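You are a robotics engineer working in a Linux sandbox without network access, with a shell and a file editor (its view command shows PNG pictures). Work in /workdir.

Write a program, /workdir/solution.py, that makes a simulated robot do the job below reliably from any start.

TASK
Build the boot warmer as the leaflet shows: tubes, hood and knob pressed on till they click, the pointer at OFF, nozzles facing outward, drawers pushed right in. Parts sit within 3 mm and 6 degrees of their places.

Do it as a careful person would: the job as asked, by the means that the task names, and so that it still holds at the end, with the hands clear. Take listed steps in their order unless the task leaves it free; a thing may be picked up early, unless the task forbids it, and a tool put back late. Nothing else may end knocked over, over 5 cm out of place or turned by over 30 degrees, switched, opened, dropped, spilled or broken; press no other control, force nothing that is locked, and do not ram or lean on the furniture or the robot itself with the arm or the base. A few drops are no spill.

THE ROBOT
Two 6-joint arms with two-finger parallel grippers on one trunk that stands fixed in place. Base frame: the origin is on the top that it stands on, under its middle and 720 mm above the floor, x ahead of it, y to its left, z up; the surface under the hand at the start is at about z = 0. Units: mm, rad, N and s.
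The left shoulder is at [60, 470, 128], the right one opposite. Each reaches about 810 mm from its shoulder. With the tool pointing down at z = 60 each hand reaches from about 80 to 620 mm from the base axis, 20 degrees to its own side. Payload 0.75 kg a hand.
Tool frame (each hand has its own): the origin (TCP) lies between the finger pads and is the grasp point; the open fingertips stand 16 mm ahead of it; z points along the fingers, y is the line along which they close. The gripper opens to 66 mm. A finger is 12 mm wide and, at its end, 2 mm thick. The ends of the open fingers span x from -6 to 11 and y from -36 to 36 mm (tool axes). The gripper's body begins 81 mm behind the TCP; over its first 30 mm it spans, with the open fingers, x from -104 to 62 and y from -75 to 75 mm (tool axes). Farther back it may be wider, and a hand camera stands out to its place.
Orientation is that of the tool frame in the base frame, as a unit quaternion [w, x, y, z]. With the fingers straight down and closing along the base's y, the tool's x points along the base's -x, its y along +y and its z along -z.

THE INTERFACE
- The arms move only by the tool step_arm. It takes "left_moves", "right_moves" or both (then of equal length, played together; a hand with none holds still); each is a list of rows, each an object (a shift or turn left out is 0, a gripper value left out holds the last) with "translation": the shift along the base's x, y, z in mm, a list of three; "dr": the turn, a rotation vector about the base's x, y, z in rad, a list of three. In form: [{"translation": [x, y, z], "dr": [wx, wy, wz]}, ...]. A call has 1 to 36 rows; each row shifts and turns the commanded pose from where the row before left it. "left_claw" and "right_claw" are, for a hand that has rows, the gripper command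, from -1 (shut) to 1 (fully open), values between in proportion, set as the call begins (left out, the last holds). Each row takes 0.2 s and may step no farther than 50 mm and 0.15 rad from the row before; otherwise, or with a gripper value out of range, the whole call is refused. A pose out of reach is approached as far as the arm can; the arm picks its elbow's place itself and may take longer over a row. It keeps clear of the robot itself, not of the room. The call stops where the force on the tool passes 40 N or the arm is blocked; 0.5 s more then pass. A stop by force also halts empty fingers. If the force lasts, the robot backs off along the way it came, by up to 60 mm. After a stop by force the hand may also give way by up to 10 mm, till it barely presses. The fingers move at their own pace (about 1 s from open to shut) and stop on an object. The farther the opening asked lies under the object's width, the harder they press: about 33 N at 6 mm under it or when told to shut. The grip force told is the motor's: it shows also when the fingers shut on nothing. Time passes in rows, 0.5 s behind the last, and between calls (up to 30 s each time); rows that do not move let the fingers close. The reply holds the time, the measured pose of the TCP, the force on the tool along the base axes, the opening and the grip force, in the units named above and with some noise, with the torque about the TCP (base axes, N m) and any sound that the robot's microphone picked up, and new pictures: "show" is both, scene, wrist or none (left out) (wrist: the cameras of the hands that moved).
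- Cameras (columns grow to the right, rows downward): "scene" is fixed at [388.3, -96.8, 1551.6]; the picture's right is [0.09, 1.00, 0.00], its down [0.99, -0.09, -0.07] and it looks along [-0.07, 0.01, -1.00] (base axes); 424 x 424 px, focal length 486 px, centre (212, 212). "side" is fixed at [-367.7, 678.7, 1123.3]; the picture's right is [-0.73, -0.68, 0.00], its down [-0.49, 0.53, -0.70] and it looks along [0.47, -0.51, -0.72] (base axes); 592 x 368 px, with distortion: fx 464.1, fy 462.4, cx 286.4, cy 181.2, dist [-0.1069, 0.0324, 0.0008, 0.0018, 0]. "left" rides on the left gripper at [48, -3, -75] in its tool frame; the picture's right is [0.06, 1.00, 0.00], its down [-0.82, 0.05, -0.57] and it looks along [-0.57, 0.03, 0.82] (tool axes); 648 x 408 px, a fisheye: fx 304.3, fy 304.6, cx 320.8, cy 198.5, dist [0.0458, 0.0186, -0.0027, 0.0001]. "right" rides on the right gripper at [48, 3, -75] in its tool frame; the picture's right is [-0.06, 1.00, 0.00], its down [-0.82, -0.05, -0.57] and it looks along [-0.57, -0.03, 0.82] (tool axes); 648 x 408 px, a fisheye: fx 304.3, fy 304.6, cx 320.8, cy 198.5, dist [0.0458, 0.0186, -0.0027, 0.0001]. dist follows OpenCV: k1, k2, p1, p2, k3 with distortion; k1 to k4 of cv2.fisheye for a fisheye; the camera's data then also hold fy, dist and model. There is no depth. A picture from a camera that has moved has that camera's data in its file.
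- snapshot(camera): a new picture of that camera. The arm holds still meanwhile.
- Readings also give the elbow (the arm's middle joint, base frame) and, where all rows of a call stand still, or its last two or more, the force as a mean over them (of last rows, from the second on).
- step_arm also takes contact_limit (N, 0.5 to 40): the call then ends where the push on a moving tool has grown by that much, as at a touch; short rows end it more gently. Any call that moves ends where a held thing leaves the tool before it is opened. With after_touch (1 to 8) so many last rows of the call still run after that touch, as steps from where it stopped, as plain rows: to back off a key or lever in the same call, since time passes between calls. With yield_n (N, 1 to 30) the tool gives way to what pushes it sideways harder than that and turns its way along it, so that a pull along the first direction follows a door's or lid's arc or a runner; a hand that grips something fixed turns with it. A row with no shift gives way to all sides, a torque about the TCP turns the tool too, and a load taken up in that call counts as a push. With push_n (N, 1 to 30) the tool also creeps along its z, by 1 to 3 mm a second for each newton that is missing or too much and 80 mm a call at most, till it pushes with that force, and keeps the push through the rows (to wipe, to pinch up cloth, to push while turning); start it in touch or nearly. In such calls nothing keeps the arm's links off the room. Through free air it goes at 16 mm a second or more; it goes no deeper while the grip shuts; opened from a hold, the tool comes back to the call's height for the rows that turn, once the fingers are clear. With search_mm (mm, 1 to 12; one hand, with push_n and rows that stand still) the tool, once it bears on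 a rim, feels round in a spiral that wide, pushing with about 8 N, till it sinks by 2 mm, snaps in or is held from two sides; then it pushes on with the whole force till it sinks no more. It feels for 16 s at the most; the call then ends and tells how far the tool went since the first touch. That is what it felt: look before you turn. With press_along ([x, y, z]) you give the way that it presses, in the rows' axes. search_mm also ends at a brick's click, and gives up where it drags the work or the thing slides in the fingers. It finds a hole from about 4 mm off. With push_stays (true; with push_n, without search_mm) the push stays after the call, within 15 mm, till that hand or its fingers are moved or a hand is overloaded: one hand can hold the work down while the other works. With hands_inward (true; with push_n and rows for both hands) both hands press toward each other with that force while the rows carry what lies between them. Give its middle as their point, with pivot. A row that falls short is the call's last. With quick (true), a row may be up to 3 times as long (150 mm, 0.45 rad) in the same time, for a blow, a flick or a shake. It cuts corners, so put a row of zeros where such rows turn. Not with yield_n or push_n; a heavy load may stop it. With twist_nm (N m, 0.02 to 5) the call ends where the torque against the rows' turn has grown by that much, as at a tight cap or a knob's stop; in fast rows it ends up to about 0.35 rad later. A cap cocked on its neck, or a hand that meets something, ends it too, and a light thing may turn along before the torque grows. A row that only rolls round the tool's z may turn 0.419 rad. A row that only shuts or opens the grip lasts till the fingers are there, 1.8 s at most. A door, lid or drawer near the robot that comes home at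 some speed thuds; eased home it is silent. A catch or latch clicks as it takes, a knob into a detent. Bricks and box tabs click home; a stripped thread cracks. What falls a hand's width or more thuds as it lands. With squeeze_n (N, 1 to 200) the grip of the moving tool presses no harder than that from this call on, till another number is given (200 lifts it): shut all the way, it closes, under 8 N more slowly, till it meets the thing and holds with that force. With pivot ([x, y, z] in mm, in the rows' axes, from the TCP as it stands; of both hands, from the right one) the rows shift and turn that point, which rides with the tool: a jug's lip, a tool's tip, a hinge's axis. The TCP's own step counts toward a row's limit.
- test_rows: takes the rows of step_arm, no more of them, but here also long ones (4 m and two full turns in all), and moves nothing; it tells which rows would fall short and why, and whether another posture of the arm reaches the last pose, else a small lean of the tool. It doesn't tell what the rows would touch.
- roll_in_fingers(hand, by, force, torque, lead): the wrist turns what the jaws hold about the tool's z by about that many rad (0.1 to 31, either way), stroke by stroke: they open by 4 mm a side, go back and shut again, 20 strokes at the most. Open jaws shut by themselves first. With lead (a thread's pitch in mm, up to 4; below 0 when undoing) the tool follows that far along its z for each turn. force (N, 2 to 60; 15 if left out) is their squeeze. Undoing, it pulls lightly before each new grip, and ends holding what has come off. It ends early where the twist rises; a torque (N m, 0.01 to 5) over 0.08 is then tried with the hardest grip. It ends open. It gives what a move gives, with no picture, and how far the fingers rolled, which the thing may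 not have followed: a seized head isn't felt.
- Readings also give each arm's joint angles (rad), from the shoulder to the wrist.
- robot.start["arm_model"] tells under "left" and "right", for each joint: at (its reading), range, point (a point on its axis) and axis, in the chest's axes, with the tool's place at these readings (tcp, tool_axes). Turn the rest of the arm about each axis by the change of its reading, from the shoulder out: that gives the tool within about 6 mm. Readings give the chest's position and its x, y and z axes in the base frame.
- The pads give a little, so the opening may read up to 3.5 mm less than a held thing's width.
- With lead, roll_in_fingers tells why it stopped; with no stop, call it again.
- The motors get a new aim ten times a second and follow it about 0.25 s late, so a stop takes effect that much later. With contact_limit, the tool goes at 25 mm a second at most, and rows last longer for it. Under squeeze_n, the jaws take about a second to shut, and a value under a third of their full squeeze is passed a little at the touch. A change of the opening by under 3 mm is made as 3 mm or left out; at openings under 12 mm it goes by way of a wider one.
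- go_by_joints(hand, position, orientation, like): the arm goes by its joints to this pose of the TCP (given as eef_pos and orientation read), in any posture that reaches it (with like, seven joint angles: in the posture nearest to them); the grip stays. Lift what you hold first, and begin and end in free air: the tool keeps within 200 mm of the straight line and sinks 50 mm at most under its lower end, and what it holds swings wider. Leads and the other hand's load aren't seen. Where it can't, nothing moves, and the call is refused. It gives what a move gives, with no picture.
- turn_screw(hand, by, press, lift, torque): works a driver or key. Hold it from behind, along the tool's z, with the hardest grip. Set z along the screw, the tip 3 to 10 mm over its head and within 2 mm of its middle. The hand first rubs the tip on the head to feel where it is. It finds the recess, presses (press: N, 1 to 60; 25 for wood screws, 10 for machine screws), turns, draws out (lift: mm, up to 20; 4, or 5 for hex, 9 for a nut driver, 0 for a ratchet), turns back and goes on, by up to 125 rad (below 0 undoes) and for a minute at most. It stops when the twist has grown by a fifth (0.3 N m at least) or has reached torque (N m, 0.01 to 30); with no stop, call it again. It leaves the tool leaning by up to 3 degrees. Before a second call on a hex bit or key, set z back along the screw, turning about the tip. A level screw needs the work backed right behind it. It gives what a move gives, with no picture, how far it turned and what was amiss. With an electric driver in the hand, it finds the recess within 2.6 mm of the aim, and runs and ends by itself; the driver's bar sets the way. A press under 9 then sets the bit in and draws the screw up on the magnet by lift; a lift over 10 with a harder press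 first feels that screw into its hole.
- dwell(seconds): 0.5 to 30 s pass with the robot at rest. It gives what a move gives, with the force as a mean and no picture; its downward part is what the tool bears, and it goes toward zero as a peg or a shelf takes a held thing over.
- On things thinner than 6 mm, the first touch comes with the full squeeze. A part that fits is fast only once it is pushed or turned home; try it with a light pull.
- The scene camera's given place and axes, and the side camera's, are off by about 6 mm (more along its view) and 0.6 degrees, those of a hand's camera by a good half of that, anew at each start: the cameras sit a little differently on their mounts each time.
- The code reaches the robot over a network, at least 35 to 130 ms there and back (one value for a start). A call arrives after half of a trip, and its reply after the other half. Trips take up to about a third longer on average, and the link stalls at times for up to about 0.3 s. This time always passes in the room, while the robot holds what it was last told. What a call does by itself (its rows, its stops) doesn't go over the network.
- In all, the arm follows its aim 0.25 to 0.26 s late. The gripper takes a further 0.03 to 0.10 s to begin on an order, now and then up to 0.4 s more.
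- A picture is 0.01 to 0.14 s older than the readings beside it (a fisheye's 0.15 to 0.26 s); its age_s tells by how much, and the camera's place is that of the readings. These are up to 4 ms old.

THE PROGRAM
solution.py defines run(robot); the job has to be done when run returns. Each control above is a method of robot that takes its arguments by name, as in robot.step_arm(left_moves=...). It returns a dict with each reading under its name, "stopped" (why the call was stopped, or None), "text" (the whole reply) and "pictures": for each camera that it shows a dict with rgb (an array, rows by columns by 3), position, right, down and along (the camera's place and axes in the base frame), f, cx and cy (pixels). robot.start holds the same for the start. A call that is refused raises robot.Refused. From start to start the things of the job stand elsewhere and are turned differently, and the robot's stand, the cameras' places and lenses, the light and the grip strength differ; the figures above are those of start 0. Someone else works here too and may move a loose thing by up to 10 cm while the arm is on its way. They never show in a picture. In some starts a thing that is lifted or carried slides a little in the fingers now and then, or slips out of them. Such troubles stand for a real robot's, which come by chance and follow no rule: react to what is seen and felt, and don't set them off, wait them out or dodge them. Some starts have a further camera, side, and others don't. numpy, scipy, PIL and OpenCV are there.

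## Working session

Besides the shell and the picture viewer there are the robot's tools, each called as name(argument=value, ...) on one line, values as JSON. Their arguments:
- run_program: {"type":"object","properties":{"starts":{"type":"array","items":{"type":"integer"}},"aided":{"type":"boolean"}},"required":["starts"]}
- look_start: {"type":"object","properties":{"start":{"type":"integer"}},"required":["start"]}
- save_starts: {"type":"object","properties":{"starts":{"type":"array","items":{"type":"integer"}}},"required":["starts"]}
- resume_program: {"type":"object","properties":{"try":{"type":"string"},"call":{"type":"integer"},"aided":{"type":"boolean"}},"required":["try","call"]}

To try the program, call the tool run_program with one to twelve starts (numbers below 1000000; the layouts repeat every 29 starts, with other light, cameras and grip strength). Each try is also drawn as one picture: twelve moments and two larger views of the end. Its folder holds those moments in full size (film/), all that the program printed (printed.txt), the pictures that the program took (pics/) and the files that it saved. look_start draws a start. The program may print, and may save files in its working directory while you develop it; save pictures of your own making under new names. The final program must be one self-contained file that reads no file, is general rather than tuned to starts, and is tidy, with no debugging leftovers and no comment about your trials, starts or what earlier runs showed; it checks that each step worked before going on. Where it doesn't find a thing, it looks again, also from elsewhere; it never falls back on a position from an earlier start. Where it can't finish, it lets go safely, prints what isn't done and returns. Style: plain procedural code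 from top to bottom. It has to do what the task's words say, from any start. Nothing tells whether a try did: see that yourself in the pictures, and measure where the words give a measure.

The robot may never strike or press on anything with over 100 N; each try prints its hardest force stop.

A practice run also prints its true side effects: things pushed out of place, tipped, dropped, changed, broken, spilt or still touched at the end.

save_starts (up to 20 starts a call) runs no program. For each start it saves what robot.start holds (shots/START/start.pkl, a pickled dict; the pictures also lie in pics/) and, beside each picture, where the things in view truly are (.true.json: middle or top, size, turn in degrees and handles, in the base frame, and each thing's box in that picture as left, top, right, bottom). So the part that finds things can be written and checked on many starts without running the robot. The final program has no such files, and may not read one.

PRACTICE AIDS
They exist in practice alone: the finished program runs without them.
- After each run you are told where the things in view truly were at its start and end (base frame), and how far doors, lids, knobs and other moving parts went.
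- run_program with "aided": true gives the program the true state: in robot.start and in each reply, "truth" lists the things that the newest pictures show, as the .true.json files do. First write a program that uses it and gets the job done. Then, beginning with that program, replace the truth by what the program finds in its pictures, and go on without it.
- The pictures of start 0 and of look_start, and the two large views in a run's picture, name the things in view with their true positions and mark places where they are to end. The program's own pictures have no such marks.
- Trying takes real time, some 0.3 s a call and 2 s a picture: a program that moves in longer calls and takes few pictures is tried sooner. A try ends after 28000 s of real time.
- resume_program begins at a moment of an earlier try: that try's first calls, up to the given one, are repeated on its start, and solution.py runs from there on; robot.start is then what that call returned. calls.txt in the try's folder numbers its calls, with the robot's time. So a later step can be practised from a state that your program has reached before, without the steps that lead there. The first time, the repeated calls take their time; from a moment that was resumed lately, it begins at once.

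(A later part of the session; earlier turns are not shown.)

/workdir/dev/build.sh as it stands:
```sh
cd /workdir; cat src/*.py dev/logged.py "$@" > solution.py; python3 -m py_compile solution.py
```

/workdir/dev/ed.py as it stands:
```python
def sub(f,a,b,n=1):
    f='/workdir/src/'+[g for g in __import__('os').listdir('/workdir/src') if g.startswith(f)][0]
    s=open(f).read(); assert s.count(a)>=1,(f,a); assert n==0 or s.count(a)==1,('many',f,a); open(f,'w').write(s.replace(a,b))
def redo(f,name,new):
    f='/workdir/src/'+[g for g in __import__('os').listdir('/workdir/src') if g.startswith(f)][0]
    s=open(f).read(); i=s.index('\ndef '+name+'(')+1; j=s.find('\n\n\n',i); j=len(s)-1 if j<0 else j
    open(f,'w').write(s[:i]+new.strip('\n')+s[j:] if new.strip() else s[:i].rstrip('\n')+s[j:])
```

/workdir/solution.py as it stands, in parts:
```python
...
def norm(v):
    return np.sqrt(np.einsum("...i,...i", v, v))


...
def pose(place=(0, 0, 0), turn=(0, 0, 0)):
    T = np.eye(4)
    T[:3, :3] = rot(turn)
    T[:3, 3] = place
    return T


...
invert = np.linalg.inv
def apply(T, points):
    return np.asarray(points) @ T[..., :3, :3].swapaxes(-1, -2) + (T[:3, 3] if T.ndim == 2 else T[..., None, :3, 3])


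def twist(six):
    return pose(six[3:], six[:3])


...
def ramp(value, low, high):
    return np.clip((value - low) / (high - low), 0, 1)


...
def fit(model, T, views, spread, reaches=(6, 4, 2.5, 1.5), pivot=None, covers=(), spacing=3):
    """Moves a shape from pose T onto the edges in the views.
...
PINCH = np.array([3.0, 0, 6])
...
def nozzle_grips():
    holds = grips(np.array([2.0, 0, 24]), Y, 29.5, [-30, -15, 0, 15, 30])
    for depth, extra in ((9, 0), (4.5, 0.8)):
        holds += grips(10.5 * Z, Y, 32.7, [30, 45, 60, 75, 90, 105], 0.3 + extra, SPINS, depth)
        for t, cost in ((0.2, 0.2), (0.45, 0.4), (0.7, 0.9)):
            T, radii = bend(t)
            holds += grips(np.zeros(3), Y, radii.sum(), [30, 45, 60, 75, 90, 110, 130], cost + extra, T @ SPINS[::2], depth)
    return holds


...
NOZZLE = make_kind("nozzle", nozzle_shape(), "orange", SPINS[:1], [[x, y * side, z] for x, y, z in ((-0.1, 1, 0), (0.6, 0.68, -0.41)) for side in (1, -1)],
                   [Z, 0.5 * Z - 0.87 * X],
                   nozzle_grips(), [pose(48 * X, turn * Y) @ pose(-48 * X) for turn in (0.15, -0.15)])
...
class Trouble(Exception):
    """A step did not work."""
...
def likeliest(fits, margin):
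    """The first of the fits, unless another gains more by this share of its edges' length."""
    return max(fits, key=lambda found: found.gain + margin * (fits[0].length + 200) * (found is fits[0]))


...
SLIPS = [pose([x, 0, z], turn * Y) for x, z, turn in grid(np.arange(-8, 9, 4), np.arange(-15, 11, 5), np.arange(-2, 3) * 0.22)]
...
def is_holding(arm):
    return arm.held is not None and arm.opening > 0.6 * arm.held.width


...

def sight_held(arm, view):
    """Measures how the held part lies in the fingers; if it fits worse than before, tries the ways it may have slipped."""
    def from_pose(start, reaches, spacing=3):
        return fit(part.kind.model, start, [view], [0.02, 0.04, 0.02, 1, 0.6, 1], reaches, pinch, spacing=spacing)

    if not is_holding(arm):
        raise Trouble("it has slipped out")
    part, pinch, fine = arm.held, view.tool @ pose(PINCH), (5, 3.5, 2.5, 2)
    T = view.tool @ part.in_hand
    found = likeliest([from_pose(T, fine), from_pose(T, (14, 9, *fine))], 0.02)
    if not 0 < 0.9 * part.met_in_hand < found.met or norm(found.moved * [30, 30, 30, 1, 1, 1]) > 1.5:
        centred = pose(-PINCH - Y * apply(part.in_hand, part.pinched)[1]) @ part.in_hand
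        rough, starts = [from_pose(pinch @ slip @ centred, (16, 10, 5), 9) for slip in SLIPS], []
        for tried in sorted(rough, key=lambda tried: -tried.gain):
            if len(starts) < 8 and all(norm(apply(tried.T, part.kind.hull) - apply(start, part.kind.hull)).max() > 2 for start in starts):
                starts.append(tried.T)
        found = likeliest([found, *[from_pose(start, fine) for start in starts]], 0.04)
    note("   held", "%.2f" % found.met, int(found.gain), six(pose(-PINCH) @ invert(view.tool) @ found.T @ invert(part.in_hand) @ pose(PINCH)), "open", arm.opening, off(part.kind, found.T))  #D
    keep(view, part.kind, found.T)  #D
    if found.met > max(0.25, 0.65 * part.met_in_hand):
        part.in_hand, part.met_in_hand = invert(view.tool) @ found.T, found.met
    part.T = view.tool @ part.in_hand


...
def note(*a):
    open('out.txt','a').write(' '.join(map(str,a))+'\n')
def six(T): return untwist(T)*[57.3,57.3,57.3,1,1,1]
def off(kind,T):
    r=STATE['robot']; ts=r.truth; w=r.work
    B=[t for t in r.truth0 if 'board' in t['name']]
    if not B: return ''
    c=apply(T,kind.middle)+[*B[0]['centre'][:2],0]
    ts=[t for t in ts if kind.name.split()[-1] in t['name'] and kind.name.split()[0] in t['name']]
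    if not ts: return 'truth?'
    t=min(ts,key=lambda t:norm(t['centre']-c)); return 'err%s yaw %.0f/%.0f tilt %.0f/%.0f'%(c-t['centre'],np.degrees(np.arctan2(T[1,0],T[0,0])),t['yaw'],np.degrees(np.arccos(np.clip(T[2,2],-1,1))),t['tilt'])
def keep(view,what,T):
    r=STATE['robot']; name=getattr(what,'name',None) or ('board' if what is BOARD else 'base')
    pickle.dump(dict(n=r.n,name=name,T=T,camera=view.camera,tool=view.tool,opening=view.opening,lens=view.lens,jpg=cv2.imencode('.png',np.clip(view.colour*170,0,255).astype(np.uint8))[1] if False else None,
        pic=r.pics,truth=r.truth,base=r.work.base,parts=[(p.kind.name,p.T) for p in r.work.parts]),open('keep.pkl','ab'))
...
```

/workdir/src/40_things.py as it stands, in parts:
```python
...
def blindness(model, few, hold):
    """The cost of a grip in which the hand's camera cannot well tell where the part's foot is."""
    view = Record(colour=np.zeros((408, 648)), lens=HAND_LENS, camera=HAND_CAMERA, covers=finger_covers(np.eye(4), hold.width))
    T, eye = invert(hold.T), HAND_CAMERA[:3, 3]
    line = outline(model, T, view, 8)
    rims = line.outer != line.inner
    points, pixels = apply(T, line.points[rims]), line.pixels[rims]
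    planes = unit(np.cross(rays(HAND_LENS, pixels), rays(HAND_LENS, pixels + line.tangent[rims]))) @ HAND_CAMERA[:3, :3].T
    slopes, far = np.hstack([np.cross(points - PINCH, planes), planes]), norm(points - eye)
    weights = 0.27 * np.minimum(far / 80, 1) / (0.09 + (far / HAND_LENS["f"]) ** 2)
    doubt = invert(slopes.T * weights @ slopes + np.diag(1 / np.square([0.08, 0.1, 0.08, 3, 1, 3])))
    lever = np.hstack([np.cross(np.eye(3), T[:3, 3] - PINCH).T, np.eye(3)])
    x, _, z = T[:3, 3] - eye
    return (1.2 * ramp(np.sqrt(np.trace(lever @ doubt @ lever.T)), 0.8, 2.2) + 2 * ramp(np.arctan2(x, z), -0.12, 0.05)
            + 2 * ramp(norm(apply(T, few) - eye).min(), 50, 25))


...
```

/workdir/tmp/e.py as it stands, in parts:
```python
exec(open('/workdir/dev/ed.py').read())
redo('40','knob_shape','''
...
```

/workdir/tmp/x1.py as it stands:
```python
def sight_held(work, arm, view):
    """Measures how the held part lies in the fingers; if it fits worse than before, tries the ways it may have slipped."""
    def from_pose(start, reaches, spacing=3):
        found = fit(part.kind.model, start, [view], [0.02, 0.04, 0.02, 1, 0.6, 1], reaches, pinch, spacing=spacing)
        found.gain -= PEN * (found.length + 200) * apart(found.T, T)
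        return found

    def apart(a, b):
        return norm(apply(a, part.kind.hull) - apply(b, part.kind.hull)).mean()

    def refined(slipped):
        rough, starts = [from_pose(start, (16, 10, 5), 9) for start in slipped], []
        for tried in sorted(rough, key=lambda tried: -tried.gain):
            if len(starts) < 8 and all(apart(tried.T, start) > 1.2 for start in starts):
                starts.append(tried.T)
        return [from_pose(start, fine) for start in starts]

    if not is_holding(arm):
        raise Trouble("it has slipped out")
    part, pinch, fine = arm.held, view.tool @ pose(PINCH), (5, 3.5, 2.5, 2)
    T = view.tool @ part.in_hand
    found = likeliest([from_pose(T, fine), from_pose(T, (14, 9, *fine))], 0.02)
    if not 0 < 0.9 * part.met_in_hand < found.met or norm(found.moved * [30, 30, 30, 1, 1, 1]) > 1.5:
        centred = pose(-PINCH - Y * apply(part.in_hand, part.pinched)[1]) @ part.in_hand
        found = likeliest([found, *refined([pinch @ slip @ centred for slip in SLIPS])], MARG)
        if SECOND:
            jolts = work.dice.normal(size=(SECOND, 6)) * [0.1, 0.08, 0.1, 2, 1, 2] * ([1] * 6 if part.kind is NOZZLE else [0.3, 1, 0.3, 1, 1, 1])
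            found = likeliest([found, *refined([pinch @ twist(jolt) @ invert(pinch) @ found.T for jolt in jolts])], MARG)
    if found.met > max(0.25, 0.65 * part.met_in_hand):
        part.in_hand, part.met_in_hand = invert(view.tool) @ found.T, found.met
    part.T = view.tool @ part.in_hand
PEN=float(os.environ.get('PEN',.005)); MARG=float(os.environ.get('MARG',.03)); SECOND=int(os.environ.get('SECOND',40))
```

View /workdir/tmp/b.png

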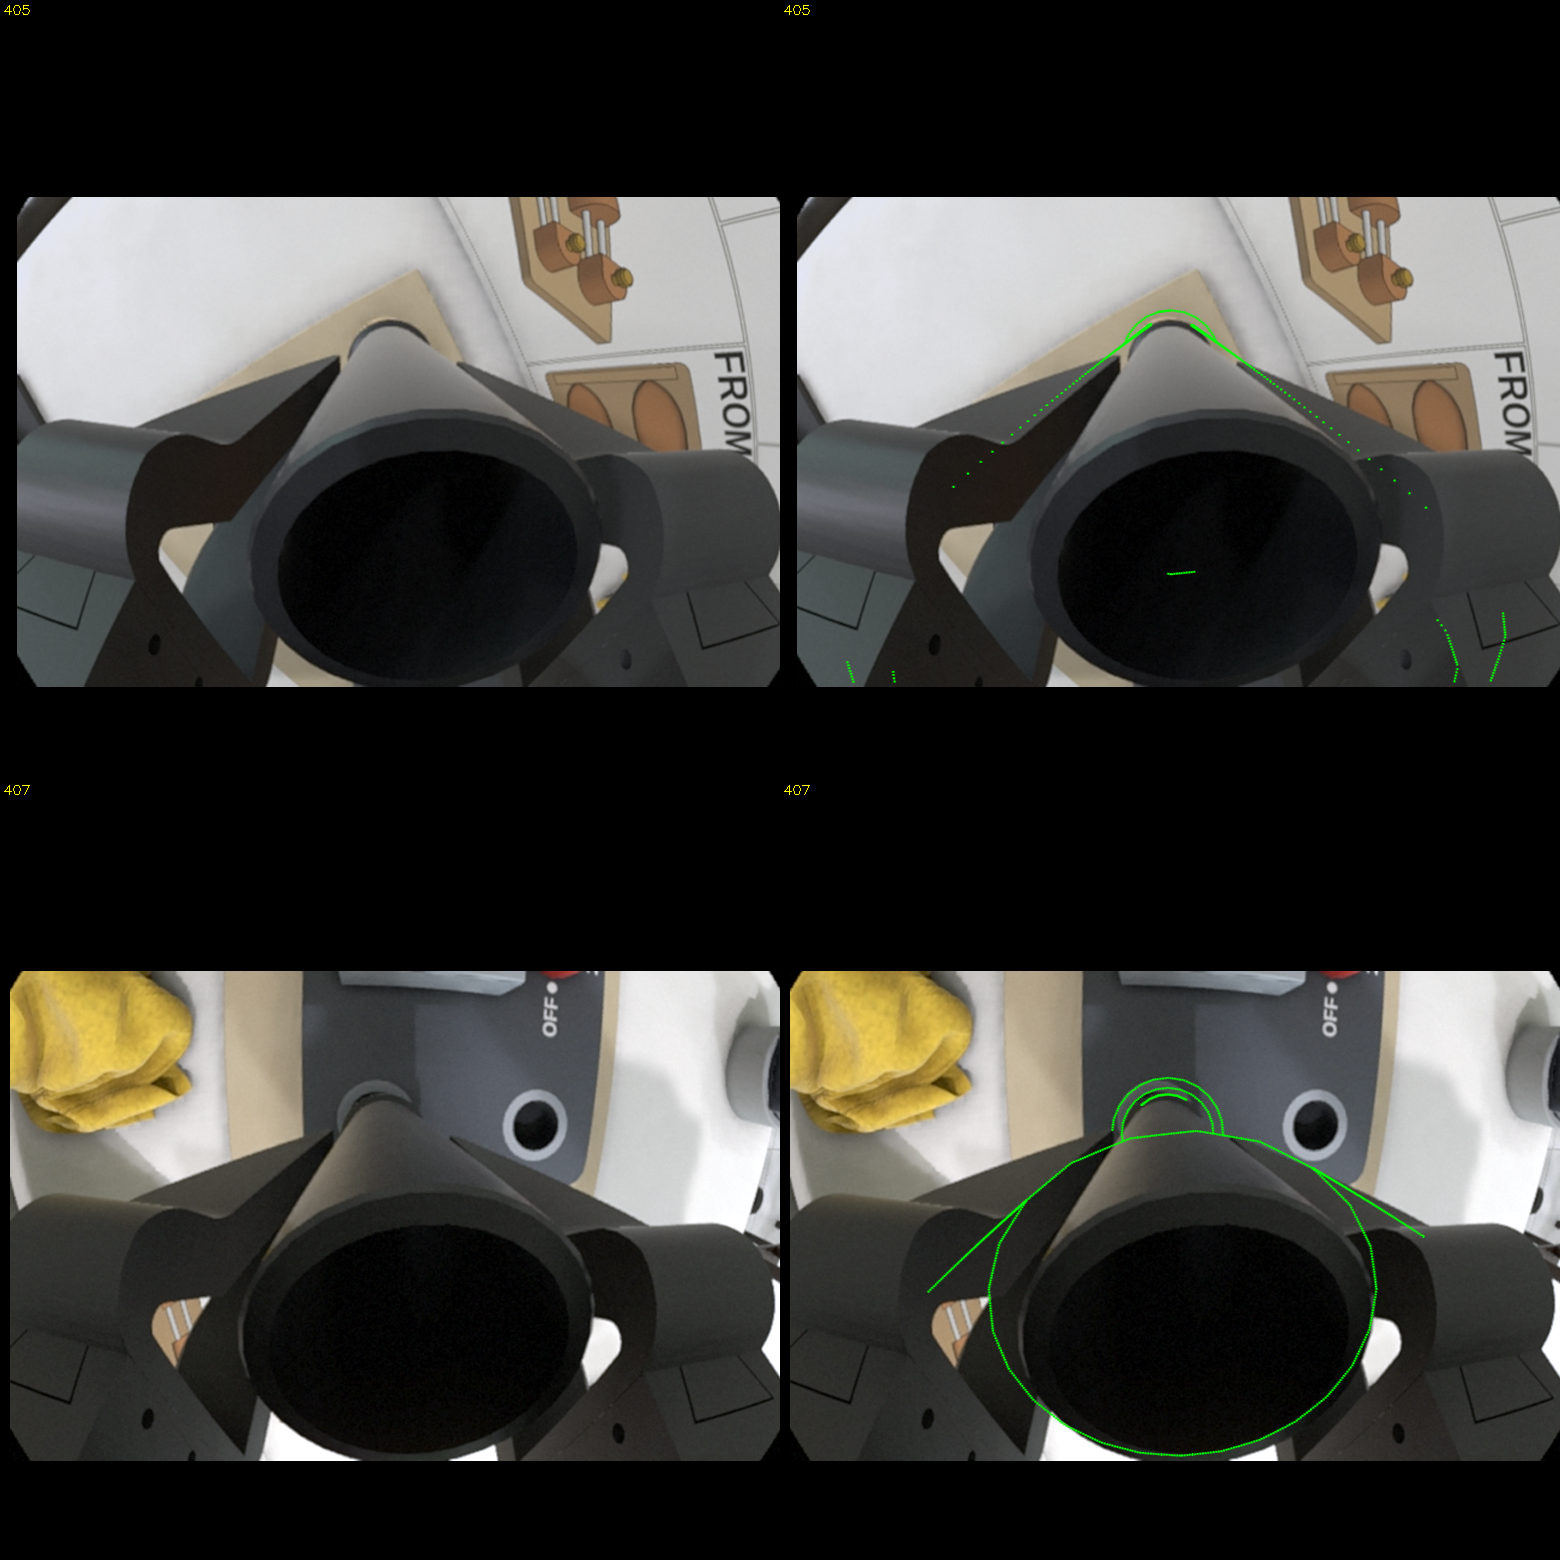

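View /workdir/tmp/a.png

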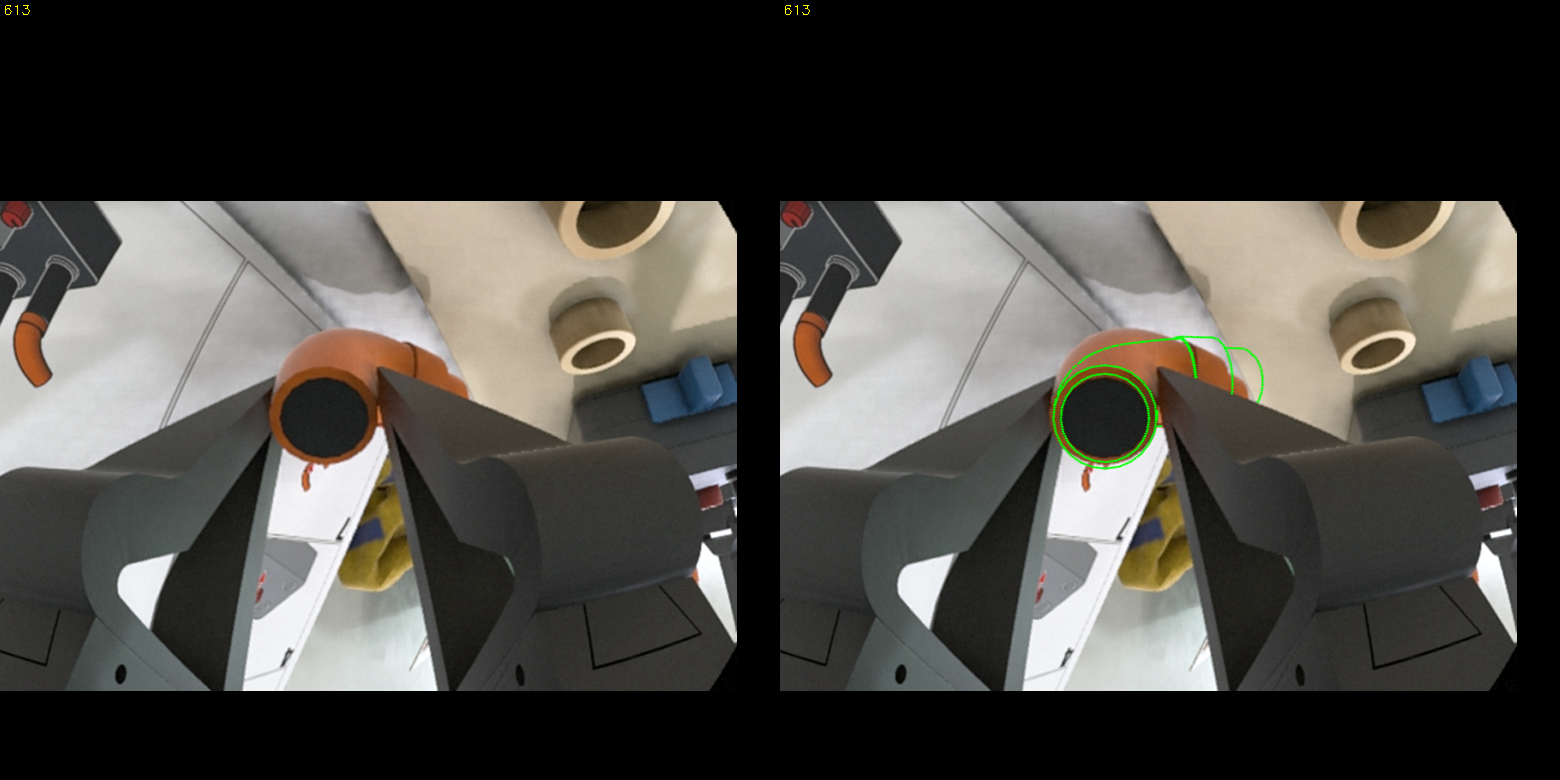

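```bash
cd /workdir && cat > tmp/e1.py <<'E'
exec(open('/workdir/dev/ed.py').read())
sub('40','+ 2 * ramp(norm(apply(T, few) - eye).min(), 50, 25))','+ 4 * ramp(norm(apply(T, few) - eye).min(), 50, 25))')
sub('40','(0.7, 0.9))','(0.7, 2.0))')
redo('80','sight_held','''
def sight_held(work, arm, view):
    """Measures how the held part lies in the fingers; if it fits worse than before, tries the ways it may have slipped."""
    def apart(a, b):
        return norm(apply(a, part.kind.hull) - apply(b, part.kind.hull)).mean()

    def from_pose(start, reaches, spacing=3):
        found = fit(part.kind.model, start, [view], [0.02, 0.04, 0.02, 1, 0.6, 1], reaches, pinch, spacing=spacing)
        found.gain -= 0.005 * (found.length + 200) * apart(found.T, T)
        return found

    def refined(slipped):
        starts = []
        for tried in sorted((from_pose(start, (16, 10, 5), 9) for start in slipped), key=lambda tried: -tried.gain):
            if len(starts) < 8 and all(apart(tried.T, start) > 1.2 for start in starts):
                starts.append(tried.T)
        return [from_pose(start, fine) for start in starts]

    if not is_holding(arm):
        raise Trouble("it has slipped out")
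    part, pinch, fine = arm.held, view.tool @ pose(PINCH), (5, 3.5, 2.5, 2)
    T = view.tool @ part.in_hand
    found = likeliest([from_pose(T, fine), from_pose(T, (14, 9, *fine))], 0.02)
    if not 0 < 0.9 * part.met_in_hand < found.met or norm(found.moved * [30, 30, 30, 1, 1, 1]) > 1.5:
        centred = pose(-PINCH - Y * apply(part.in_hand, part.pinched)[1]) @ part.in_hand
        found = likeliest([found, *refined(pinch @ slip @ centred for slip in SLIPS)], 0.03)
        if found.met < 0.55:
            tilt = 0.1 if part.kind is NOZZLE else 0.03
            jolts = work.dice.normal(0, [tilt, 0.08, tilt, 2, 1, 2], (40, 6))
            found = likeliest([found, *refined(pinch @ twist(jolt) @ invert(pinch) @ found.T for jolt in jolts)], 0.03)
    note("   held", "%.2f" % found.met, int(found.gain), six(pose(-PINCH) @ invert(view.tool) @ found.T @ invert(part.in_hand) @ pose(PINCH)), "open", arm.opening, off(part.kind, found.T))  #D
    keep(view, part.kind, found.T)  #D
    if found.met > max(0.25, 0.65 * part.met_in_hand):
        part.in_hand, part.met_in_hand = invert(view.tool) @ found.T, found.met
    part.T = view.tool @ part.in_hand
''')
sub('80','sight_held(arm, ','sight_held(work, arm, ',0)
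E
python3 tmp/e1.py; sh dev/build.sh; python3 -m pyflakes solution.py 2>/dev/null | head
```

```text
(no output)
```

run_program(starts=[35,36,37,38,39,40,41,42], aided=true)

```text
start 35: the program ran to its end; ended at 1379 s after 729 calls; force stops 0; side effects: none; picture: runs/020_start35/film.png
truly, at the start (base frame, mm): orange nozzle middle [503.0, 185.0, 20.0], turned 151.0 degrees; orange nozzle middle [378.0, -170.0, 24.0], turned 112.0 degrees; orange nozzle middle [499.0, 317.0, 20.0], turned 138.0 degrees; orange nozzle middle [464.0, -291.0, 24.0], turned -65.0 degrees; white filter cartridge middle [409.0, 407.0, 31.0], turned -97.0 degrees; blue drip drawer middle [226.0, 248.0, 22.0], turned -81.0 degrees; white filter cartridge middle [353.0, -309.0, 31.0], turned -4.0 degrees; blue drip drawer middle [224.0, -175.0, 22.0], turned 103.0 degrees; long air tube middle [479.0, 455.0, 24.0], turned 33.0 degrees; long air tube middle [454.0, -402.0, 24.0], turned -100.0 degrees; short air tube middle [308.0, 396.0, 27.0], turned 25.0 degrees; short air tube middle [339.0, -379.0, 26.0], turned -144.0 degrees; grey filter hood middle [228.0, 387.0, 25.0], turned 95.0 degrees; red timer knob middle [132.0, -210.0, 9.0], turned -132.0 degrees; boot warmer base middle [345.0, 25.0, 49.0], turned -90.0 degrees; beige work board middle [345.0, 25.0, 14.0], turned -90.0 degrees
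truly, at the end (base frame, mm): orange nozzle middle [302.0, -83.0, 181.0], turned -90.0 degrees; orange nozzle middle [302.0, 138.0, 181.0], turned 90.0 degrees; orange nozzle middle [388.0, -84.0, 241.0], turned -89.0 degrees; orange nozzle middle [388.0, 139.0, 241.0], turned 91.0 degrees; white filter cartridge middle [348.0, 27.0, 81.0], turned -90.0 degrees; blue drip drawer middle [345.0, 137.0, 29.0], turned 90.0 degrees; white filter cartridge middle [386.0, 27.0, 81.0], turned -89.0 degrees; blue drip drawer middle [344.0, -82.0, 29.0], turned -90.0 degrees; long air tube middle [388.0, 122.0, 141.0], turned 4.0 degrees; long air tube middle [388.0, -68.0, 141.0], turned 164.0 degrees; short air tube middle [302.0, -68.0, 111.0], turned 143.0 degrees; short air tube middle [302.0, 122.0, 111.0], turned -119.0 degrees; grey filter hood middle [367.0, 27.0, 95.0], turned -91.0 degrees; red timer knob middle [299.0, 27.0, 88.0], turned -89.0 degrees; leaflet middle [619.0, -360.0, 133.0], turned -90.0 degrees; leaflet middle [621.0, 410.0, 133.0], turned -90.0 degrees
nozzle: no free way; trying again

start 36: the program ran to its end; ended at 1418 s after 718 calls; force stops 0; side effects: none; picture: runs/020_start36/film.png
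truly, at the start (base frame, mm): orange nozzle middle [439.0, 189.0, 49.0], turned 0.0 degrees; orange nozzle middle [432.0, -184.0, 24.0], turned -114.0 degrees; orange nozzle middle [435.0, 233.0, 24.0], turned 39.0 degrees; orange nozzle middle [439.0, -320.0, 49.0], turned 0.0 degrees; white filter cartridge middle [312.0, 255.0, 31.0], turned -60.0 degrees; blue drip drawer middle [123.0, 66.0, 13.0], turned 60.0 degrees; white filter cartridge middle [325.0, -290.0, 31.0], turned 104.0 degrees; blue drip drawer middle [188.0, -183.0, 20.0], turned 158.0 degrees; long air tube middle [400.0, 311.0, 27.0], turned 48.0 degrees; long air tube middle [346.0, -402.0, 51.0], turned -101.0 degrees; short air tube middle [323.0, 361.0, 27.0], turned -37.0 degrees; short air tube middle [320.0, -440.0, 25.0], turned -167.0 degrees; grey filter hood middle [233.0, 374.0, 25.0], turned 41.0 degrees; red timer knob middle [282.0, -387.0, 18.0], turned -43.0 degrees; boot warmer base middle [345.0, -25.0, 49.0], turned -90.0 degrees; beige work board middle [345.0, -25.0, 14.0], turned -90.0 degrees
truly, at the end (base frame, mm): orange nozzle middle [302.0, 86.0, 181.0], turned 89.0 degrees; orange nozzle middle [388.0, -135.0, 241.0], turned -90.0 degrees; orange nozzle middle [388.0, 86.0, 241.0], turned 91.0 degrees; orange nozzle middle [302.0, -136.0, 181.0], turned -90.0 degrees; white filter cartridge middle [386.0, -25.0, 81.0], turned -90.0 degrees; blue drip drawer middle [346.0, 84.0, 29.0], turned 90.0 degrees; white filter cartridge middle [349.0, -25.0, 81.0], turned 90.0 degrees; blue drip drawer middle [346.0, -134.0, 29.0], turned -90.0 degrees; long air tube middle [388.0, 70.0, 141.0], turned 42.0 degrees; long air tube middle [388.0, -120.0, 141.0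], turned 30.0 degrees; short air tube middle [302.0, -120.0, 111.0], turned 169.0 degrees; short air tube middle [302.0, 70.0, 111.0], turned 126.0 degrees; grey filter hood middle [367.0, -25.0, 95.0], turned -90.0 degrees; red timer knob middle [299.0, -25.0, 88.0], turned -88.0 degrees; leaflet middle [619.0, -410.0, 133.0], turned -90.0 degrees; leaflet middle [619.0, 360.0, 133.0], turned -90.0 degrees

start 37: the program ran to its end; ended at 1196 s after 589 calls; force stops 0; side effects: none; picture: runs/020_start37/film.png
truly, at the start (base frame, mm): orange nozzle middle [446.0, 127.0, 27.0], turned 125.0 degrees; orange nozzle middle [432.0, -274.0, 24.0], turned 117.0 degrees; orange nozzle middle [439.0, 270.0, 49.0], turned 0.0 degrees; orange nozzle middle [439.0, -320.0, 49.0], turned 0.0 degrees; white filter cartridge middle [254.0, 430.0, 10.0], turned -30.0 degrees; blue drip drawer middle [175.0, 152.0, 19.0], turned -160.0 degrees; white filter cartridge middle [244.0, -394.0, 31.0], turned 67.0 degrees; blue drip drawer middle [224.0, -228.0, 22.0], turned -155.0 degrees; long air tube middle [456.0, 501.0, 17.0], turned 2.0 degrees; long air tube middle [488.0, -441.0, 25.0], turned -29.0 degrees; short air tube middle [404.0, 385.0, 26.0], turned 154.0 degrees; short air tube middle [386.0, -500.0, 18.0], turned -98.0 degrees; grey filter hood middle [211.0, 317.0, 25.0], turned 114.0 degrees; red timer knob middle [308.0, -385.0, 18.0], turned -145.0 degrees; boot warmer base middle [345.0, -25.0, 49.0], turned -90.0 degrees; beige work board middle [345.0, -25.0, 14.0], turned -90.0 degrees
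truly, at the end (base frame, mm): orange nozzle middle [388.0, 86.0, 241.0], turned 91.0 degrees; orange nozzle middle [387.0, -136.0, 241.0], turned -90.0 degrees; orange nozzle middle [302.0, 86.0, 181.0], turned 90.0 degrees; orange nozzle middle [302.0, -136.0, 181.0], turned -90.0 degrees; white filter cartridge middle [349.0, -25.0, 81.0], turned -90.0 degrees; blue drip drawer middle [346.0, 84.0, 29.0], turned 90.0 degrees; white filter cartridge middle [387.0, -26.0, 81.0], turned -90.0 degrees; blue drip drawer middle [346.0, -134.0, 29.0], turned -90.0 degrees; long air tube middle [388.0, 70.0, 141.0], turned 66.0 degrees; long air tube middle [388.0, -120.0, 141.0], turned -133.0 degrees; short air tube middle [302.0, 70.0, 111.0], turned 79.0 degrees; short air tube middle [302.0, -120.0, 111.0], turned -57.0 degrees; grey filter hood middle [367.0, -25.0, 95.0], turned 90.0 degrees; red timer knob middle [299.0, -25.0, 88.0], turned -90.0 degrees; leaflet middle [619.0, 360.0, 133.0], turned -90.0 degrees; leaflet middle [619.0, -410.0, 133.0], turned -90.0 degrees

start 38: the program ran to its end; ended at 1223 s after 652 calls; force stops 0; side effects: none; picture: runs/020_start38/film.png
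truly, at the start (base frame, mm): orange nozzle middle [500.0, 189.0, 20.0], turned -134.0 degrees; orange nozzle middle [463.0, -283.0, 24.0], turned 119.0 degrees; orange nozzle middle [439.0, 270.0, 49.0], turned 0.0 degrees; orange nozzle middle [439.0, -320.0, 49.0], turned 0.0 degrees; white filter cartridge middle [274.0, 279.0, 31.0], turned -55.0 degrees; blue drip drawer middle [185.0, 147.0, 20.0], turned -107.0 degrees; white filter cartridge middle [226.0, -489.0, 22.0], turned -69.0 degrees; blue drip drawer middle [213.0, -252.0, 22.0], turned 15.0 degrees; long air tube middle [450.0, 360.0, 89.0], turned -90.0 degrees; long air tube middle [475.0, -454.0, 24.0], turned 176.0 degrees; short air tube middle [312.0, 414.0, 24.0], turned 121.0 degrees; short air tube middle [392.0, -373.0, 28.0], turned -65.0 degrees; grey filter hood middle [191.0, 287.0, 23.0], turned -156.0 degrees; red timer knob middle [159.0, -359.0, 9.0], turned -56.0 degrees; boot warmer base middle [345.0, -25.0, 49.0], turned -90.0 degrees; beige work board middle [345.0, -25.0, 14.0], turned -90.0 degrees
truly, at the end (base frame, mm): orange nozzle middle [389.0, 86.0, 241.0], turned 89.0 degrees; orange nozzle middle [388.0, -136.0, 241.0], turned -90.0 degrees; orange nozzle middle [302.0, 85.0, 181.0], turned 90.0 degrees; orange nozzle middle [303.0, -136.0, 181.0], turned -90.0 degrees; white filter cartridge middle [348.0, -25.0, 81.0], turned -90.0 degrees; blue drip drawer middle [346.0, 84.0, 29.0], turned 90.0 degrees; white filter cartridge middle [386.0, -25.0, 81.0], turned 90.0 degrees; blue drip drawer middle [346.0, -134.0, 29.0], turned -90.0 degrees; long air tube middle [388.0, 70.0, 141.0], turned -115.0 degrees; long air tube middle [388.0, -120.0, 141.0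], turned -94.0 degrees; short air tube middle [302.0, 70.0, 111.0], turned 48.0 degrees; short air tube middle [302.0, -120.0, 111.0], turned 163.0 degrees; grey filter hood middle [367.0, -25.0, 95.0], turned 90.0 degrees; red timer knob middle [299.0, -25.0, 88.0], turned -90.0 degrees; leaflet middle [619.0, -410.0, 133.0], turned -90.0 degrees; leaflet middle [619.0, 360.0, 133.0], turned -90.0 degrees
drawer: it is not where it was; trying again
cartridge: there is no way to move the cartridge; trying again

start 39: the program ran to its end; ended at 866 s after 304 calls; force stops 0; side effects: none; picture: runs/020_start39/film.png
truly, at the start (base frame, mm): orange nozzle middle [511.0, 224.0, 21.0], turned 45.0 degrees; orange nozzle middle [450.0, -284.0, 26.0], turned 36.0 degrees; orange nozzle middle [439.0, 270.0, 49.0], turned 0.0 degrees; orange nozzle middle [419.0, -338.0, 33.0], turned 161.0 degrees; white filter cartridge middle [340.0, 240.0, 31.0], turned 64.0 degrees; blue drip drawer middle [163.0, 180.0, 18.0], turned 124.0 degrees; white filter cartridge middle [174.0, -277.0, 22.0], turned 25.0 degrees; blue drip drawer middle [305.0, -237.0, 22.0], turned -175.0 degrees; long air tube middle [357.0, 310.0, 26.0], turned -151.0 degrees; long air tube middle [408.0, -429.0, 26.0], turned -163.0 degrees; short air tube middle [290.0, 350.0, 27.0], turned -156.0 degrees; short air tube middle [332.0, -454.0, 23.0], turned -24.0 degrees; grey filter hood middle [202.0, 390.0, 22.0], turned 164.0 degrees; red timer knob middle [204.0, -391.0, 18.0], turned 142.0 degrees; boot warmer base middle [345.0, -25.0, 49.0], turned -90.0 degrees; beige work board middle [345.0, -25.0, 14.0], turned -90.0 degrees
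truly, at the end (base frame, mm): orange nozzle middle [511.0, 224.0, 21.0], turned 45.0 degrees; orange nozzle middle [450.0, -284.0, 26.0], turned 36.0 degrees; orange nozzle middle [439.0, 270.0, 49.0], turned 0.0 degrees; orange nozzle middle [419.0, -338.0, 33.0], turned 161.0 degrees; white filter cartridge middle [349.0, -25.0, 81.0], turned 90.0 degrees; blue drip drawer middle [346.0, 84.0, 29.0], turned 90.0 degrees; white filter cartridge middle [387.0, -25.0, 81.0], turned 90.0 degrees; blue drip drawer middle [345.0, -134.0, 29.0], turned -90.0 degrees; long air tube middle [357.0, 310.0, 26.0], turned -151.0 degrees; long air tube middle [408.0, -429.0, 26.0], turned -163.0 degrees; short air tube middle [290.0, 350.0, 27.0], turned -156.0 degrees; short air tube middle [332.0, -454.0, 23.0], turned -24.0 degrees; grey filter hood middle [202.0, 390.0, 22.0], turned 164.0 degrees; red timer knob middle [204.0, -391.0, 18.0], turned 142.0 degrees; leaflet middle [619.0, 360.0, 133.0], turned -90.0 degrees; leaflet middle [614.0, -391.0, 133.0], turned -91.0 degrees
cartridge: there is no way to move the cartridge; trying again
hood: there is no way to move the hood; trying again
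hood: there is no way to move the hood; trying again
hood: there is no way to move the hood; trying again
hood: there is no way to move the hood; trying again
the hood could not be fitted
not done: a hood is not fitted
not done: a knob is not fitted
not done: a long tube is not fitted
not done: a long tube is not fitted
not done: a short tube is not fitted
not done: a short tube is not fitted
not done: a nozzle is not fitted
not done: a nozzle is not fitted
not done: a nozzle is not fitted
not done: a nozzle is not fitted

start 40: the program ran to its end; ended at 1263 s after 661 calls; force stops 0; side effects: none; picture: runs/020_start40/film.png
truly, at the start (base frame, mm): orange nozzle middle [499.0, 179.0, 20.0], turned 142.0 degrees; orange nozzle middle [481.0, -247.0, 21.0], turned -44.0 degrees; orange nozzle middle [436.0, 259.0, 24.0], turned -140.0 degrees; orange nozzle middle [486.0, -338.0, 20.0], turned -85.0 degrees; white filter cartridge middle [213.0, 243.0, 31.0], turned 149.0 degrees; blue drip drawer middle [249.0, 136.0, 22.0], turned 176.0 degrees; white filter cartridge middle [254.0, -474.0, 31.0], turned -138.0 degrees; blue drip drawer middle [220.0, -305.0, 22.0], turned 127.0 degrees; long air tube middle [450.0, 310.0, 89.0], turned -90.0 degrees; long air tube middle [450.0, -460.0, 89.0], turned -90.0 degrees; short air tube middle [375.0, 310.0, 59.0], turned -90.0 degrees; short air tube middle [373.0, -570.0, 18.0], turned 83.0 degrees; grey filter hood middle [270.0, 355.0, 23.0], turned 95.0 degrees; red timer knob middle [127.0, -333.0, 9.0], turned -41.0 degrees; leaflet middle [619.0, -460.0, 133.0], turned -90.0 degrees; leaflet middle [619.0, 310.0, 133.0], turned -90.0 degrees
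truly, at the end (base frame, mm): orange nozzle middle [303.0, 35.0, 181.0], turned 88.0 degrees; orange nozzle middle [303.0, -186.0, 181.0], turned -90.0 degrees; orange nozzle middle [388.0, 36.0, 241.0], turned 91.0 degrees; orange nozzle middle [388.0, -185.0, 241.0], turned -91.0 degrees; white filter cartridge middle [387.0, -75.0, 81.0], turned -90.0 degrees; blue drip drawer middle [345.0, 34.0, 29.0], turned 90.0 degrees; white filter cartridge middle [349.0, -74.0, 81.0], turned 90.0 degrees; blue drip drawer middle [346.0, -184.0, 29.0], turned -90.0 degrees; long air tube middle [388.0, 20.0, 141.0], turned -109.0 degrees; long air tube middle [388.0, -170.0, 141.0], turned -18.0 degrees; short air tube middle [302.0, 20.0, 111.0], turned 179.0 degrees; short air tube middle [302.0, -170.0, 111.0], turned -48.0 degrees; grey filter hood middle [367.0, -75.0, 95.0], turned -90.0 degrees; red timer knob middle [299.0, -75.0, 88.0], turned -89.0 degrees; leaflet middle [619.0, -460.0, 133.0], turned -90.0 degrees; leaflet middle [620.0, 310.0, 133.0], turned -90.0 degrees

start 41: the program ran to its end; ended at 1231 s after 658 calls; force stops 0; side effects: none; picture: runs/020_start41/film.png
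truly, at the start (base frame, mm): orange nozzle middle [444.0, 133.0, 24.0], turned -48.0 degrees; orange nozzle middle [439.0, -240.0, 49.0], turned 0.0 degrees; orange nozzle middle [394.0, 221.0, 24.0], turned 156.0 degrees; orange nozzle middle [486.0, -354.0, 40.0], turned -11.0 degrees; white filter cartridge middle [336.0, 304.0, 31.0], turned -131.0 degrees; blue drip drawer middle [142.0, -24.0, 13.0], turned 63.0 degrees; white filter cartridge middle [270.0, -369.0, 31.0], turned 67.0 degrees; blue drip drawer middle [196.0, -250.0, 22.0], turned 64.0 degrees; long air tube middle [419.0, 380.0, 25.0], turned -14.0 degrees; long air tube middle [491.0, -433.0, 24.0], turned -17.0 degrees; short air tube middle [277.0, 511.0, 18.0], turned 120.0 degrees; short air tube middle [345.0, -501.0, 18.0], turned -177.0 degrees; grey filter hood middle [182.0, 267.0, 22.0], turned -152.0 degrees; red timer knob middle [193.0, -378.0, 15.0], turned -93.0 degrees; boot warmer base middle [345.0, -25.0, 49.0], turned -90.0 degrees; beige work board middle [345.0, -25.0, 14.0], turned -90.0 degrees
truly, at the end (base frame, mm): orange nozzle middle [389.0, 86.0, 241.0], turned 89.0 degrees; orange nozzle middle [302.0, -136.0, 181.0], turned -90.0 degrees; orange nozzle middle [388.0, -135.0, 241.0], turned -90.0 degrees; orange nozzle middle [303.0, 86.0, 181.0], turned 88.0 degrees; white filter cartridge middle [348.0, -25.0, 81.0], turned -90.0 degrees; blue drip drawer middle [346.0, 84.0, 29.0], turned 90.0 degrees; white filter cartridge middle [386.0, -25.0, 81.0], turned -90.0 degrees; blue drip drawer middle [346.0, -134.0, 29.0], turned -90.0 degrees; long air tube middle [388.0, 70.0, 141.0], turned 41.0 degrees; long air tube middle [388.0, -120.0, 141.0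], turned -67.0 degrees; short air tube middle [302.0, 70.0, 111.0], turned -127.0 degrees; short air tube middle [302.0, -120.0, 111.0], turned -157.0 degrees; grey filter hood middle [367.0, -25.0, 95.0], turned 90.0 degrees; red timer knob middle [299.0, -25.0, 88.0], turned -90.0 degrees; leaflet middle [619.0, -410.0, 133.0], turned -90.0 degrees; leaflet middle [619.0, 360.0, 133.0], turned -90.0 degrees
cartridge: there is no way to move the cartridge; trying again

start 42: the program ran to its end; ended at 696 s after 225 calls; force stops 0; side effects: none; picture: runs/020_start42/film.png
truly, at the start (base frame, mm): orange nozzle middle [439.0, 190.0, 49.0], turned 0.0 degrees; orange nozzle middle [505.0, -123.0, 17.0], turned 142.0 degrees; orange nozzle middle [446.0, 290.0, 24.0], turned -152.0 degrees; orange nozzle middle [500.0, -311.0, 20.0], turned 134.0 degrees; white filter cartridge middle [278.0, 226.0, 31.0], turned 99.0 degrees; blue drip drawer middle [201.0, 108.0, 22.0], turned -75.0 degrees; white filter cartridge middle [350.0, -284.0, 31.0], turned -179.0 degrees; blue drip drawer middle [219.0, -217.0, 22.0], turned -163.0 degrees; long air tube middle [400.0, 396.0, 24.0], turned 175.0 degrees; long air tube middle [458.0, -463.0, 22.0], turned -70.0 degrees; short air tube middle [334.0, 350.0, 27.0], turned 171.0 degrees; short air tube middle [311.0, -462.0, 24.0], turned -156.0 degrees; grey filter hood middle [185.0, 321.0, 22.0], turned 5.0 degrees; red timer knob middle [240.0, -370.0, 18.0], turned -125.0 degrees; boot warmer base middle [345.0, -25.0, 49.0], turned -90.0 degrees; beige work board middle [345.0, -25.0, 14.0], turned -90.0 degrees
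truly, at the end (base frame, mm): orange nozzle middle [439.0, 190.0, 49.0], turned 0.0 degrees; orange nozzle middle [505.0, -123.0, 17.0], turned 142.0 degrees; orange nozzle middle [446.0, 290.0, 24.0], turned -152.0 degrees; orange nozzle middle [500.0, -311.0, 20.0], turned 134.0 degrees; white filter cartridge middle [278.0, 226.0, 31.0], turned 99.0 degrees; blue drip drawer middle [215.0, 97.0, 22.0], turned -69.0 degrees; white filter cartridge middle [169.0, -136.0, 22.0], turned -1.0 degrees; blue drip drawer middle [346.0, 84.0, 29.0], turned 90.0 degrees; long air tube middle [400.0, 396.0, 24.0], turned 175.0 degrees; long air tube middle [458.0, -463.0, 22.0], turned -70.0 degrees; short air tube middle [334.0, 350.0, 27.0], turned 171.0 degrees; short air tube middle [311.0, -462.0, 24.0], turned -156.0 degrees; grey filter hood middle [185.0, 321.0, 22.0], turned 5.0 degrees; red timer knob middle [240.0, -370.0, 18.0], turned -125.0 degrees; leaflet middle [619.0, 360.0, 133.0], turned -90.0 degrees; leaflet middle [619.0, -410.0, 133.0], turned -90.0 degrees
drawer: stopped in row 9 (right hand): the held thing left the tool; the commanded pose is now the measured one; trying again
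drawer: there is no way to move the drawer; trying again
drawer: there is no way to move the drawer; trying again
drawer: there is no way to move the drawer; trying again
drawer: there is no way to move the drawer; trying again
the drawer could not be fitted
not done: a drawer is not fitted
not done: a cartridge is not fitted
not done: a cartridge is not fitted
not done: a hood is not fitted
not done: a knob is not fitted
not done: a long tube is not fitted
not done: a long tube is not fitted
not done: a short tube is not fitted
not done: a short tube is not fitted
not done: a nozzle is not fitted
not done: a nozzle is not fitted
not done: a nozzle is not fitted
not done: a nozzle is not fitted
```

```bash
cd /workdir; grep "END\|!!\|MEND\|pop" runs/020*/out.txt | cut -c1-170; cat tmp/pl1.py
```

```text
runs/020_start35/out.txt:!! TROUBLE #623 no free way
runs/020_start35/out.txt:END #729 t=1379 cpu=238 mem=278 []
runs/020_start36/out.txt:   crooked nozzle 0.9721373420473508 False MEND
runs/020_start36/out.txt:END #718 t=1418 cpu=279 mem=269 []
runs/020_start37/out.txt:END #589 t=1196 cpu=196 mem=288 []
runs/020_start38/out.txt:!! TROUBLE #43 it is not where it was
runs/020_start38/out.txt:!! TROUBLE #183 there is no way to move the cartridge
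runs/020_start38/out.txt:   crooked nozzle 0.8503174210126201 False MEND
runs/020_start38/out.txt:END #652 t=1223 cpu=216 mem=281 []
runs/020_start39/out.txt:!! TROUBLE #234 there is no way to move the cartridge
runs/020_start39/out.txt:!! TROUBLE #272 there is no way to move the hood
runs/020_start39/out.txt:!! TROUBLE #281 there is no way to move the hood
runs/020_start39/out.txt:!! TROUBLE #288 there is no way to move the hood
runs/020_start39/out.txt:!! TROUBLE #295 there is no way to move the hood
runs/020_start39/out.txt:!! GAVE UP the hood could not be fitted
runs/020_start39/out.txt:END #304 t=866 cpu=197 mem=297 ['hood', 'knob', 'long tube', 'long tube', 'short tube', 'short tube', 'nozzle', 'nozzle', 'nozzle', 'nozzle']
runs/020_start40/out.txt:   crooked nozzle 2.527534302526953 False MEND
runs/020_start40/out.txt:END #661 t=1263 cpu=230 mem=275 []
runs/020_start41/out.txt:!! TROUBLE #189 there is no way to move the cartridge
runs/020_start41/out.txt:END #658 t=1231 cpu=214 mem=264 []
runs/020_start42/out.txt:!! TROUBLE #183 stopped in row 9 (right hand): the held thing left the tool; the commanded pose is now the measured one
runs/020_start42/out.txt:!! TROUBLE #194 there is no way to move the drawer
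runs/020_start42/out.txt:!! TROUBLE #202 there is no way to move the drawer
runs/020_start42/out.txt:!! TROUBLE #209 there is no way to move the drawer
runs/020_start42/out.txt:!! TROUBLE #217 there is no way to move the drawer
runs/020_start42/out.txt:!! GAVE UP the drawer could not be fitted
runs/020_start42/out.txt:END #225 t=696 cpu=148 mem=270 ['drawer', 'cartridge', 'cartridge', 'hood', 'knob', 'long tube', 'long tube', 'short tube', 'short tube', 'nozzle
exec(open('/workdir/dev/data.py').read())
KN={k.name:k for k,n in KINDS}
SH={'nozzle':'N','drawer':'D','knob':'K','long tube':'L','short tube':'S','hood':'H','cartridge':'C'}
def world(s):
    B=Bof(s); work=Record(arms={},parts=[],board=np.eye(4),base=np.eye(4),unseen_height=-100,dice=np.random.default_rng(0),mast=-B)
    for h in SIDE:
        a=work.arms[h]=Record(hand=h,offsets=np.zeros(6),stand=pose(-B)@shoulder_of(h),held=None,opening=66); a.q=rest_posture(a,0)
    P=[(KN[n],T) for n,T in pickle.load(open(f'/workdir/tmp/parts{s}.pkl','rb'))]
    tr=[t for f in glob.glob(f'/workdir/shots/{s%29}/pics/*.true.json') for t in json.load(open(f))['things'] if t['name'][:4] in BYNAME]
    for k,T in P:
        if k.paint in PALE and len([1 for kk,_ in P if kk is k])>dict(KINDS)[k] and not any(BYNAME[t['name'][:4]] is k and norm(t['centre']-B-apply(T,k.middle))<10 for t in tr): continue
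        work.parts.append(Record(kind=k,T=T,seat=None,failures=[]))
    work.steps=leaflet_steps(); work.seats=[x for st in work.steps for x in st]
    return work
def lean(G): return np.degrees(np.arccos(-G[2,2]))
if __name__=='__main__':
  for s in map(int,sys.argv[1:]):
    work=world(s); line=[]; T0=time.time(); tp=0
    for seats in work.steps:
        for k in range(12):
            free=[x for x in seats if not x.part]; parts=[p for p in work.parts if p.kind is seats[0].kind and not p.seat]
            if not free or not parts: break
            t0=time.time()
            try: leg=choose(work,parts,free)
            except NoWay as e: line.append('!!NOWAY %s %s'%(SH[parts[0].kind.name],[apply(p.T,p.kind.middle).astype(int) for p in parts])); break
            dt=time.time()-t0; tp+=dt; arm,part=leg.arm,leg.part; G=part.kind.grips[leg.grip]; o=work.arms[OTHER[arm.hand]]; o.q=rest_posture(o,0); bad=''
            q=solve(arm,leg.start.tool@pose(-60*Z))
            if route(work,arm,q,leg.start.opening) is None: bad+='!R1'
            arm.q=solve(arm,pose(LIFT)@leg.start.tool); q=solve(arm,pose(leg.end.place.way)@leg.end.tool)
            if route(work,arm,q,part.kind.widths[leg.grip],apply(invert(G),part.kind.few),[part]) is None: bad+='!R2'
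            arm.q=solve(arm,leg.end.tool@pose(-60*Z)); pl=leg.end.place; part.T=pl.T@leg.end.turn
            if pl.seat: pl.seat.part,part.seat=part,pl.seat
            line.append('%s%s%s:%.1f/%.0f%s%s'%(SH[part.kind.name],arm.hand[0],'' if pl.seat else '>h' if pl.holder else '>f',leg.cost,lean(G),bad,'(%.0fs)'%dt if dt>5 else ''))
    print(s,'%.0f/%.0fs'%(tp,time.time()-T0),' '.join(line),flush=True)
```

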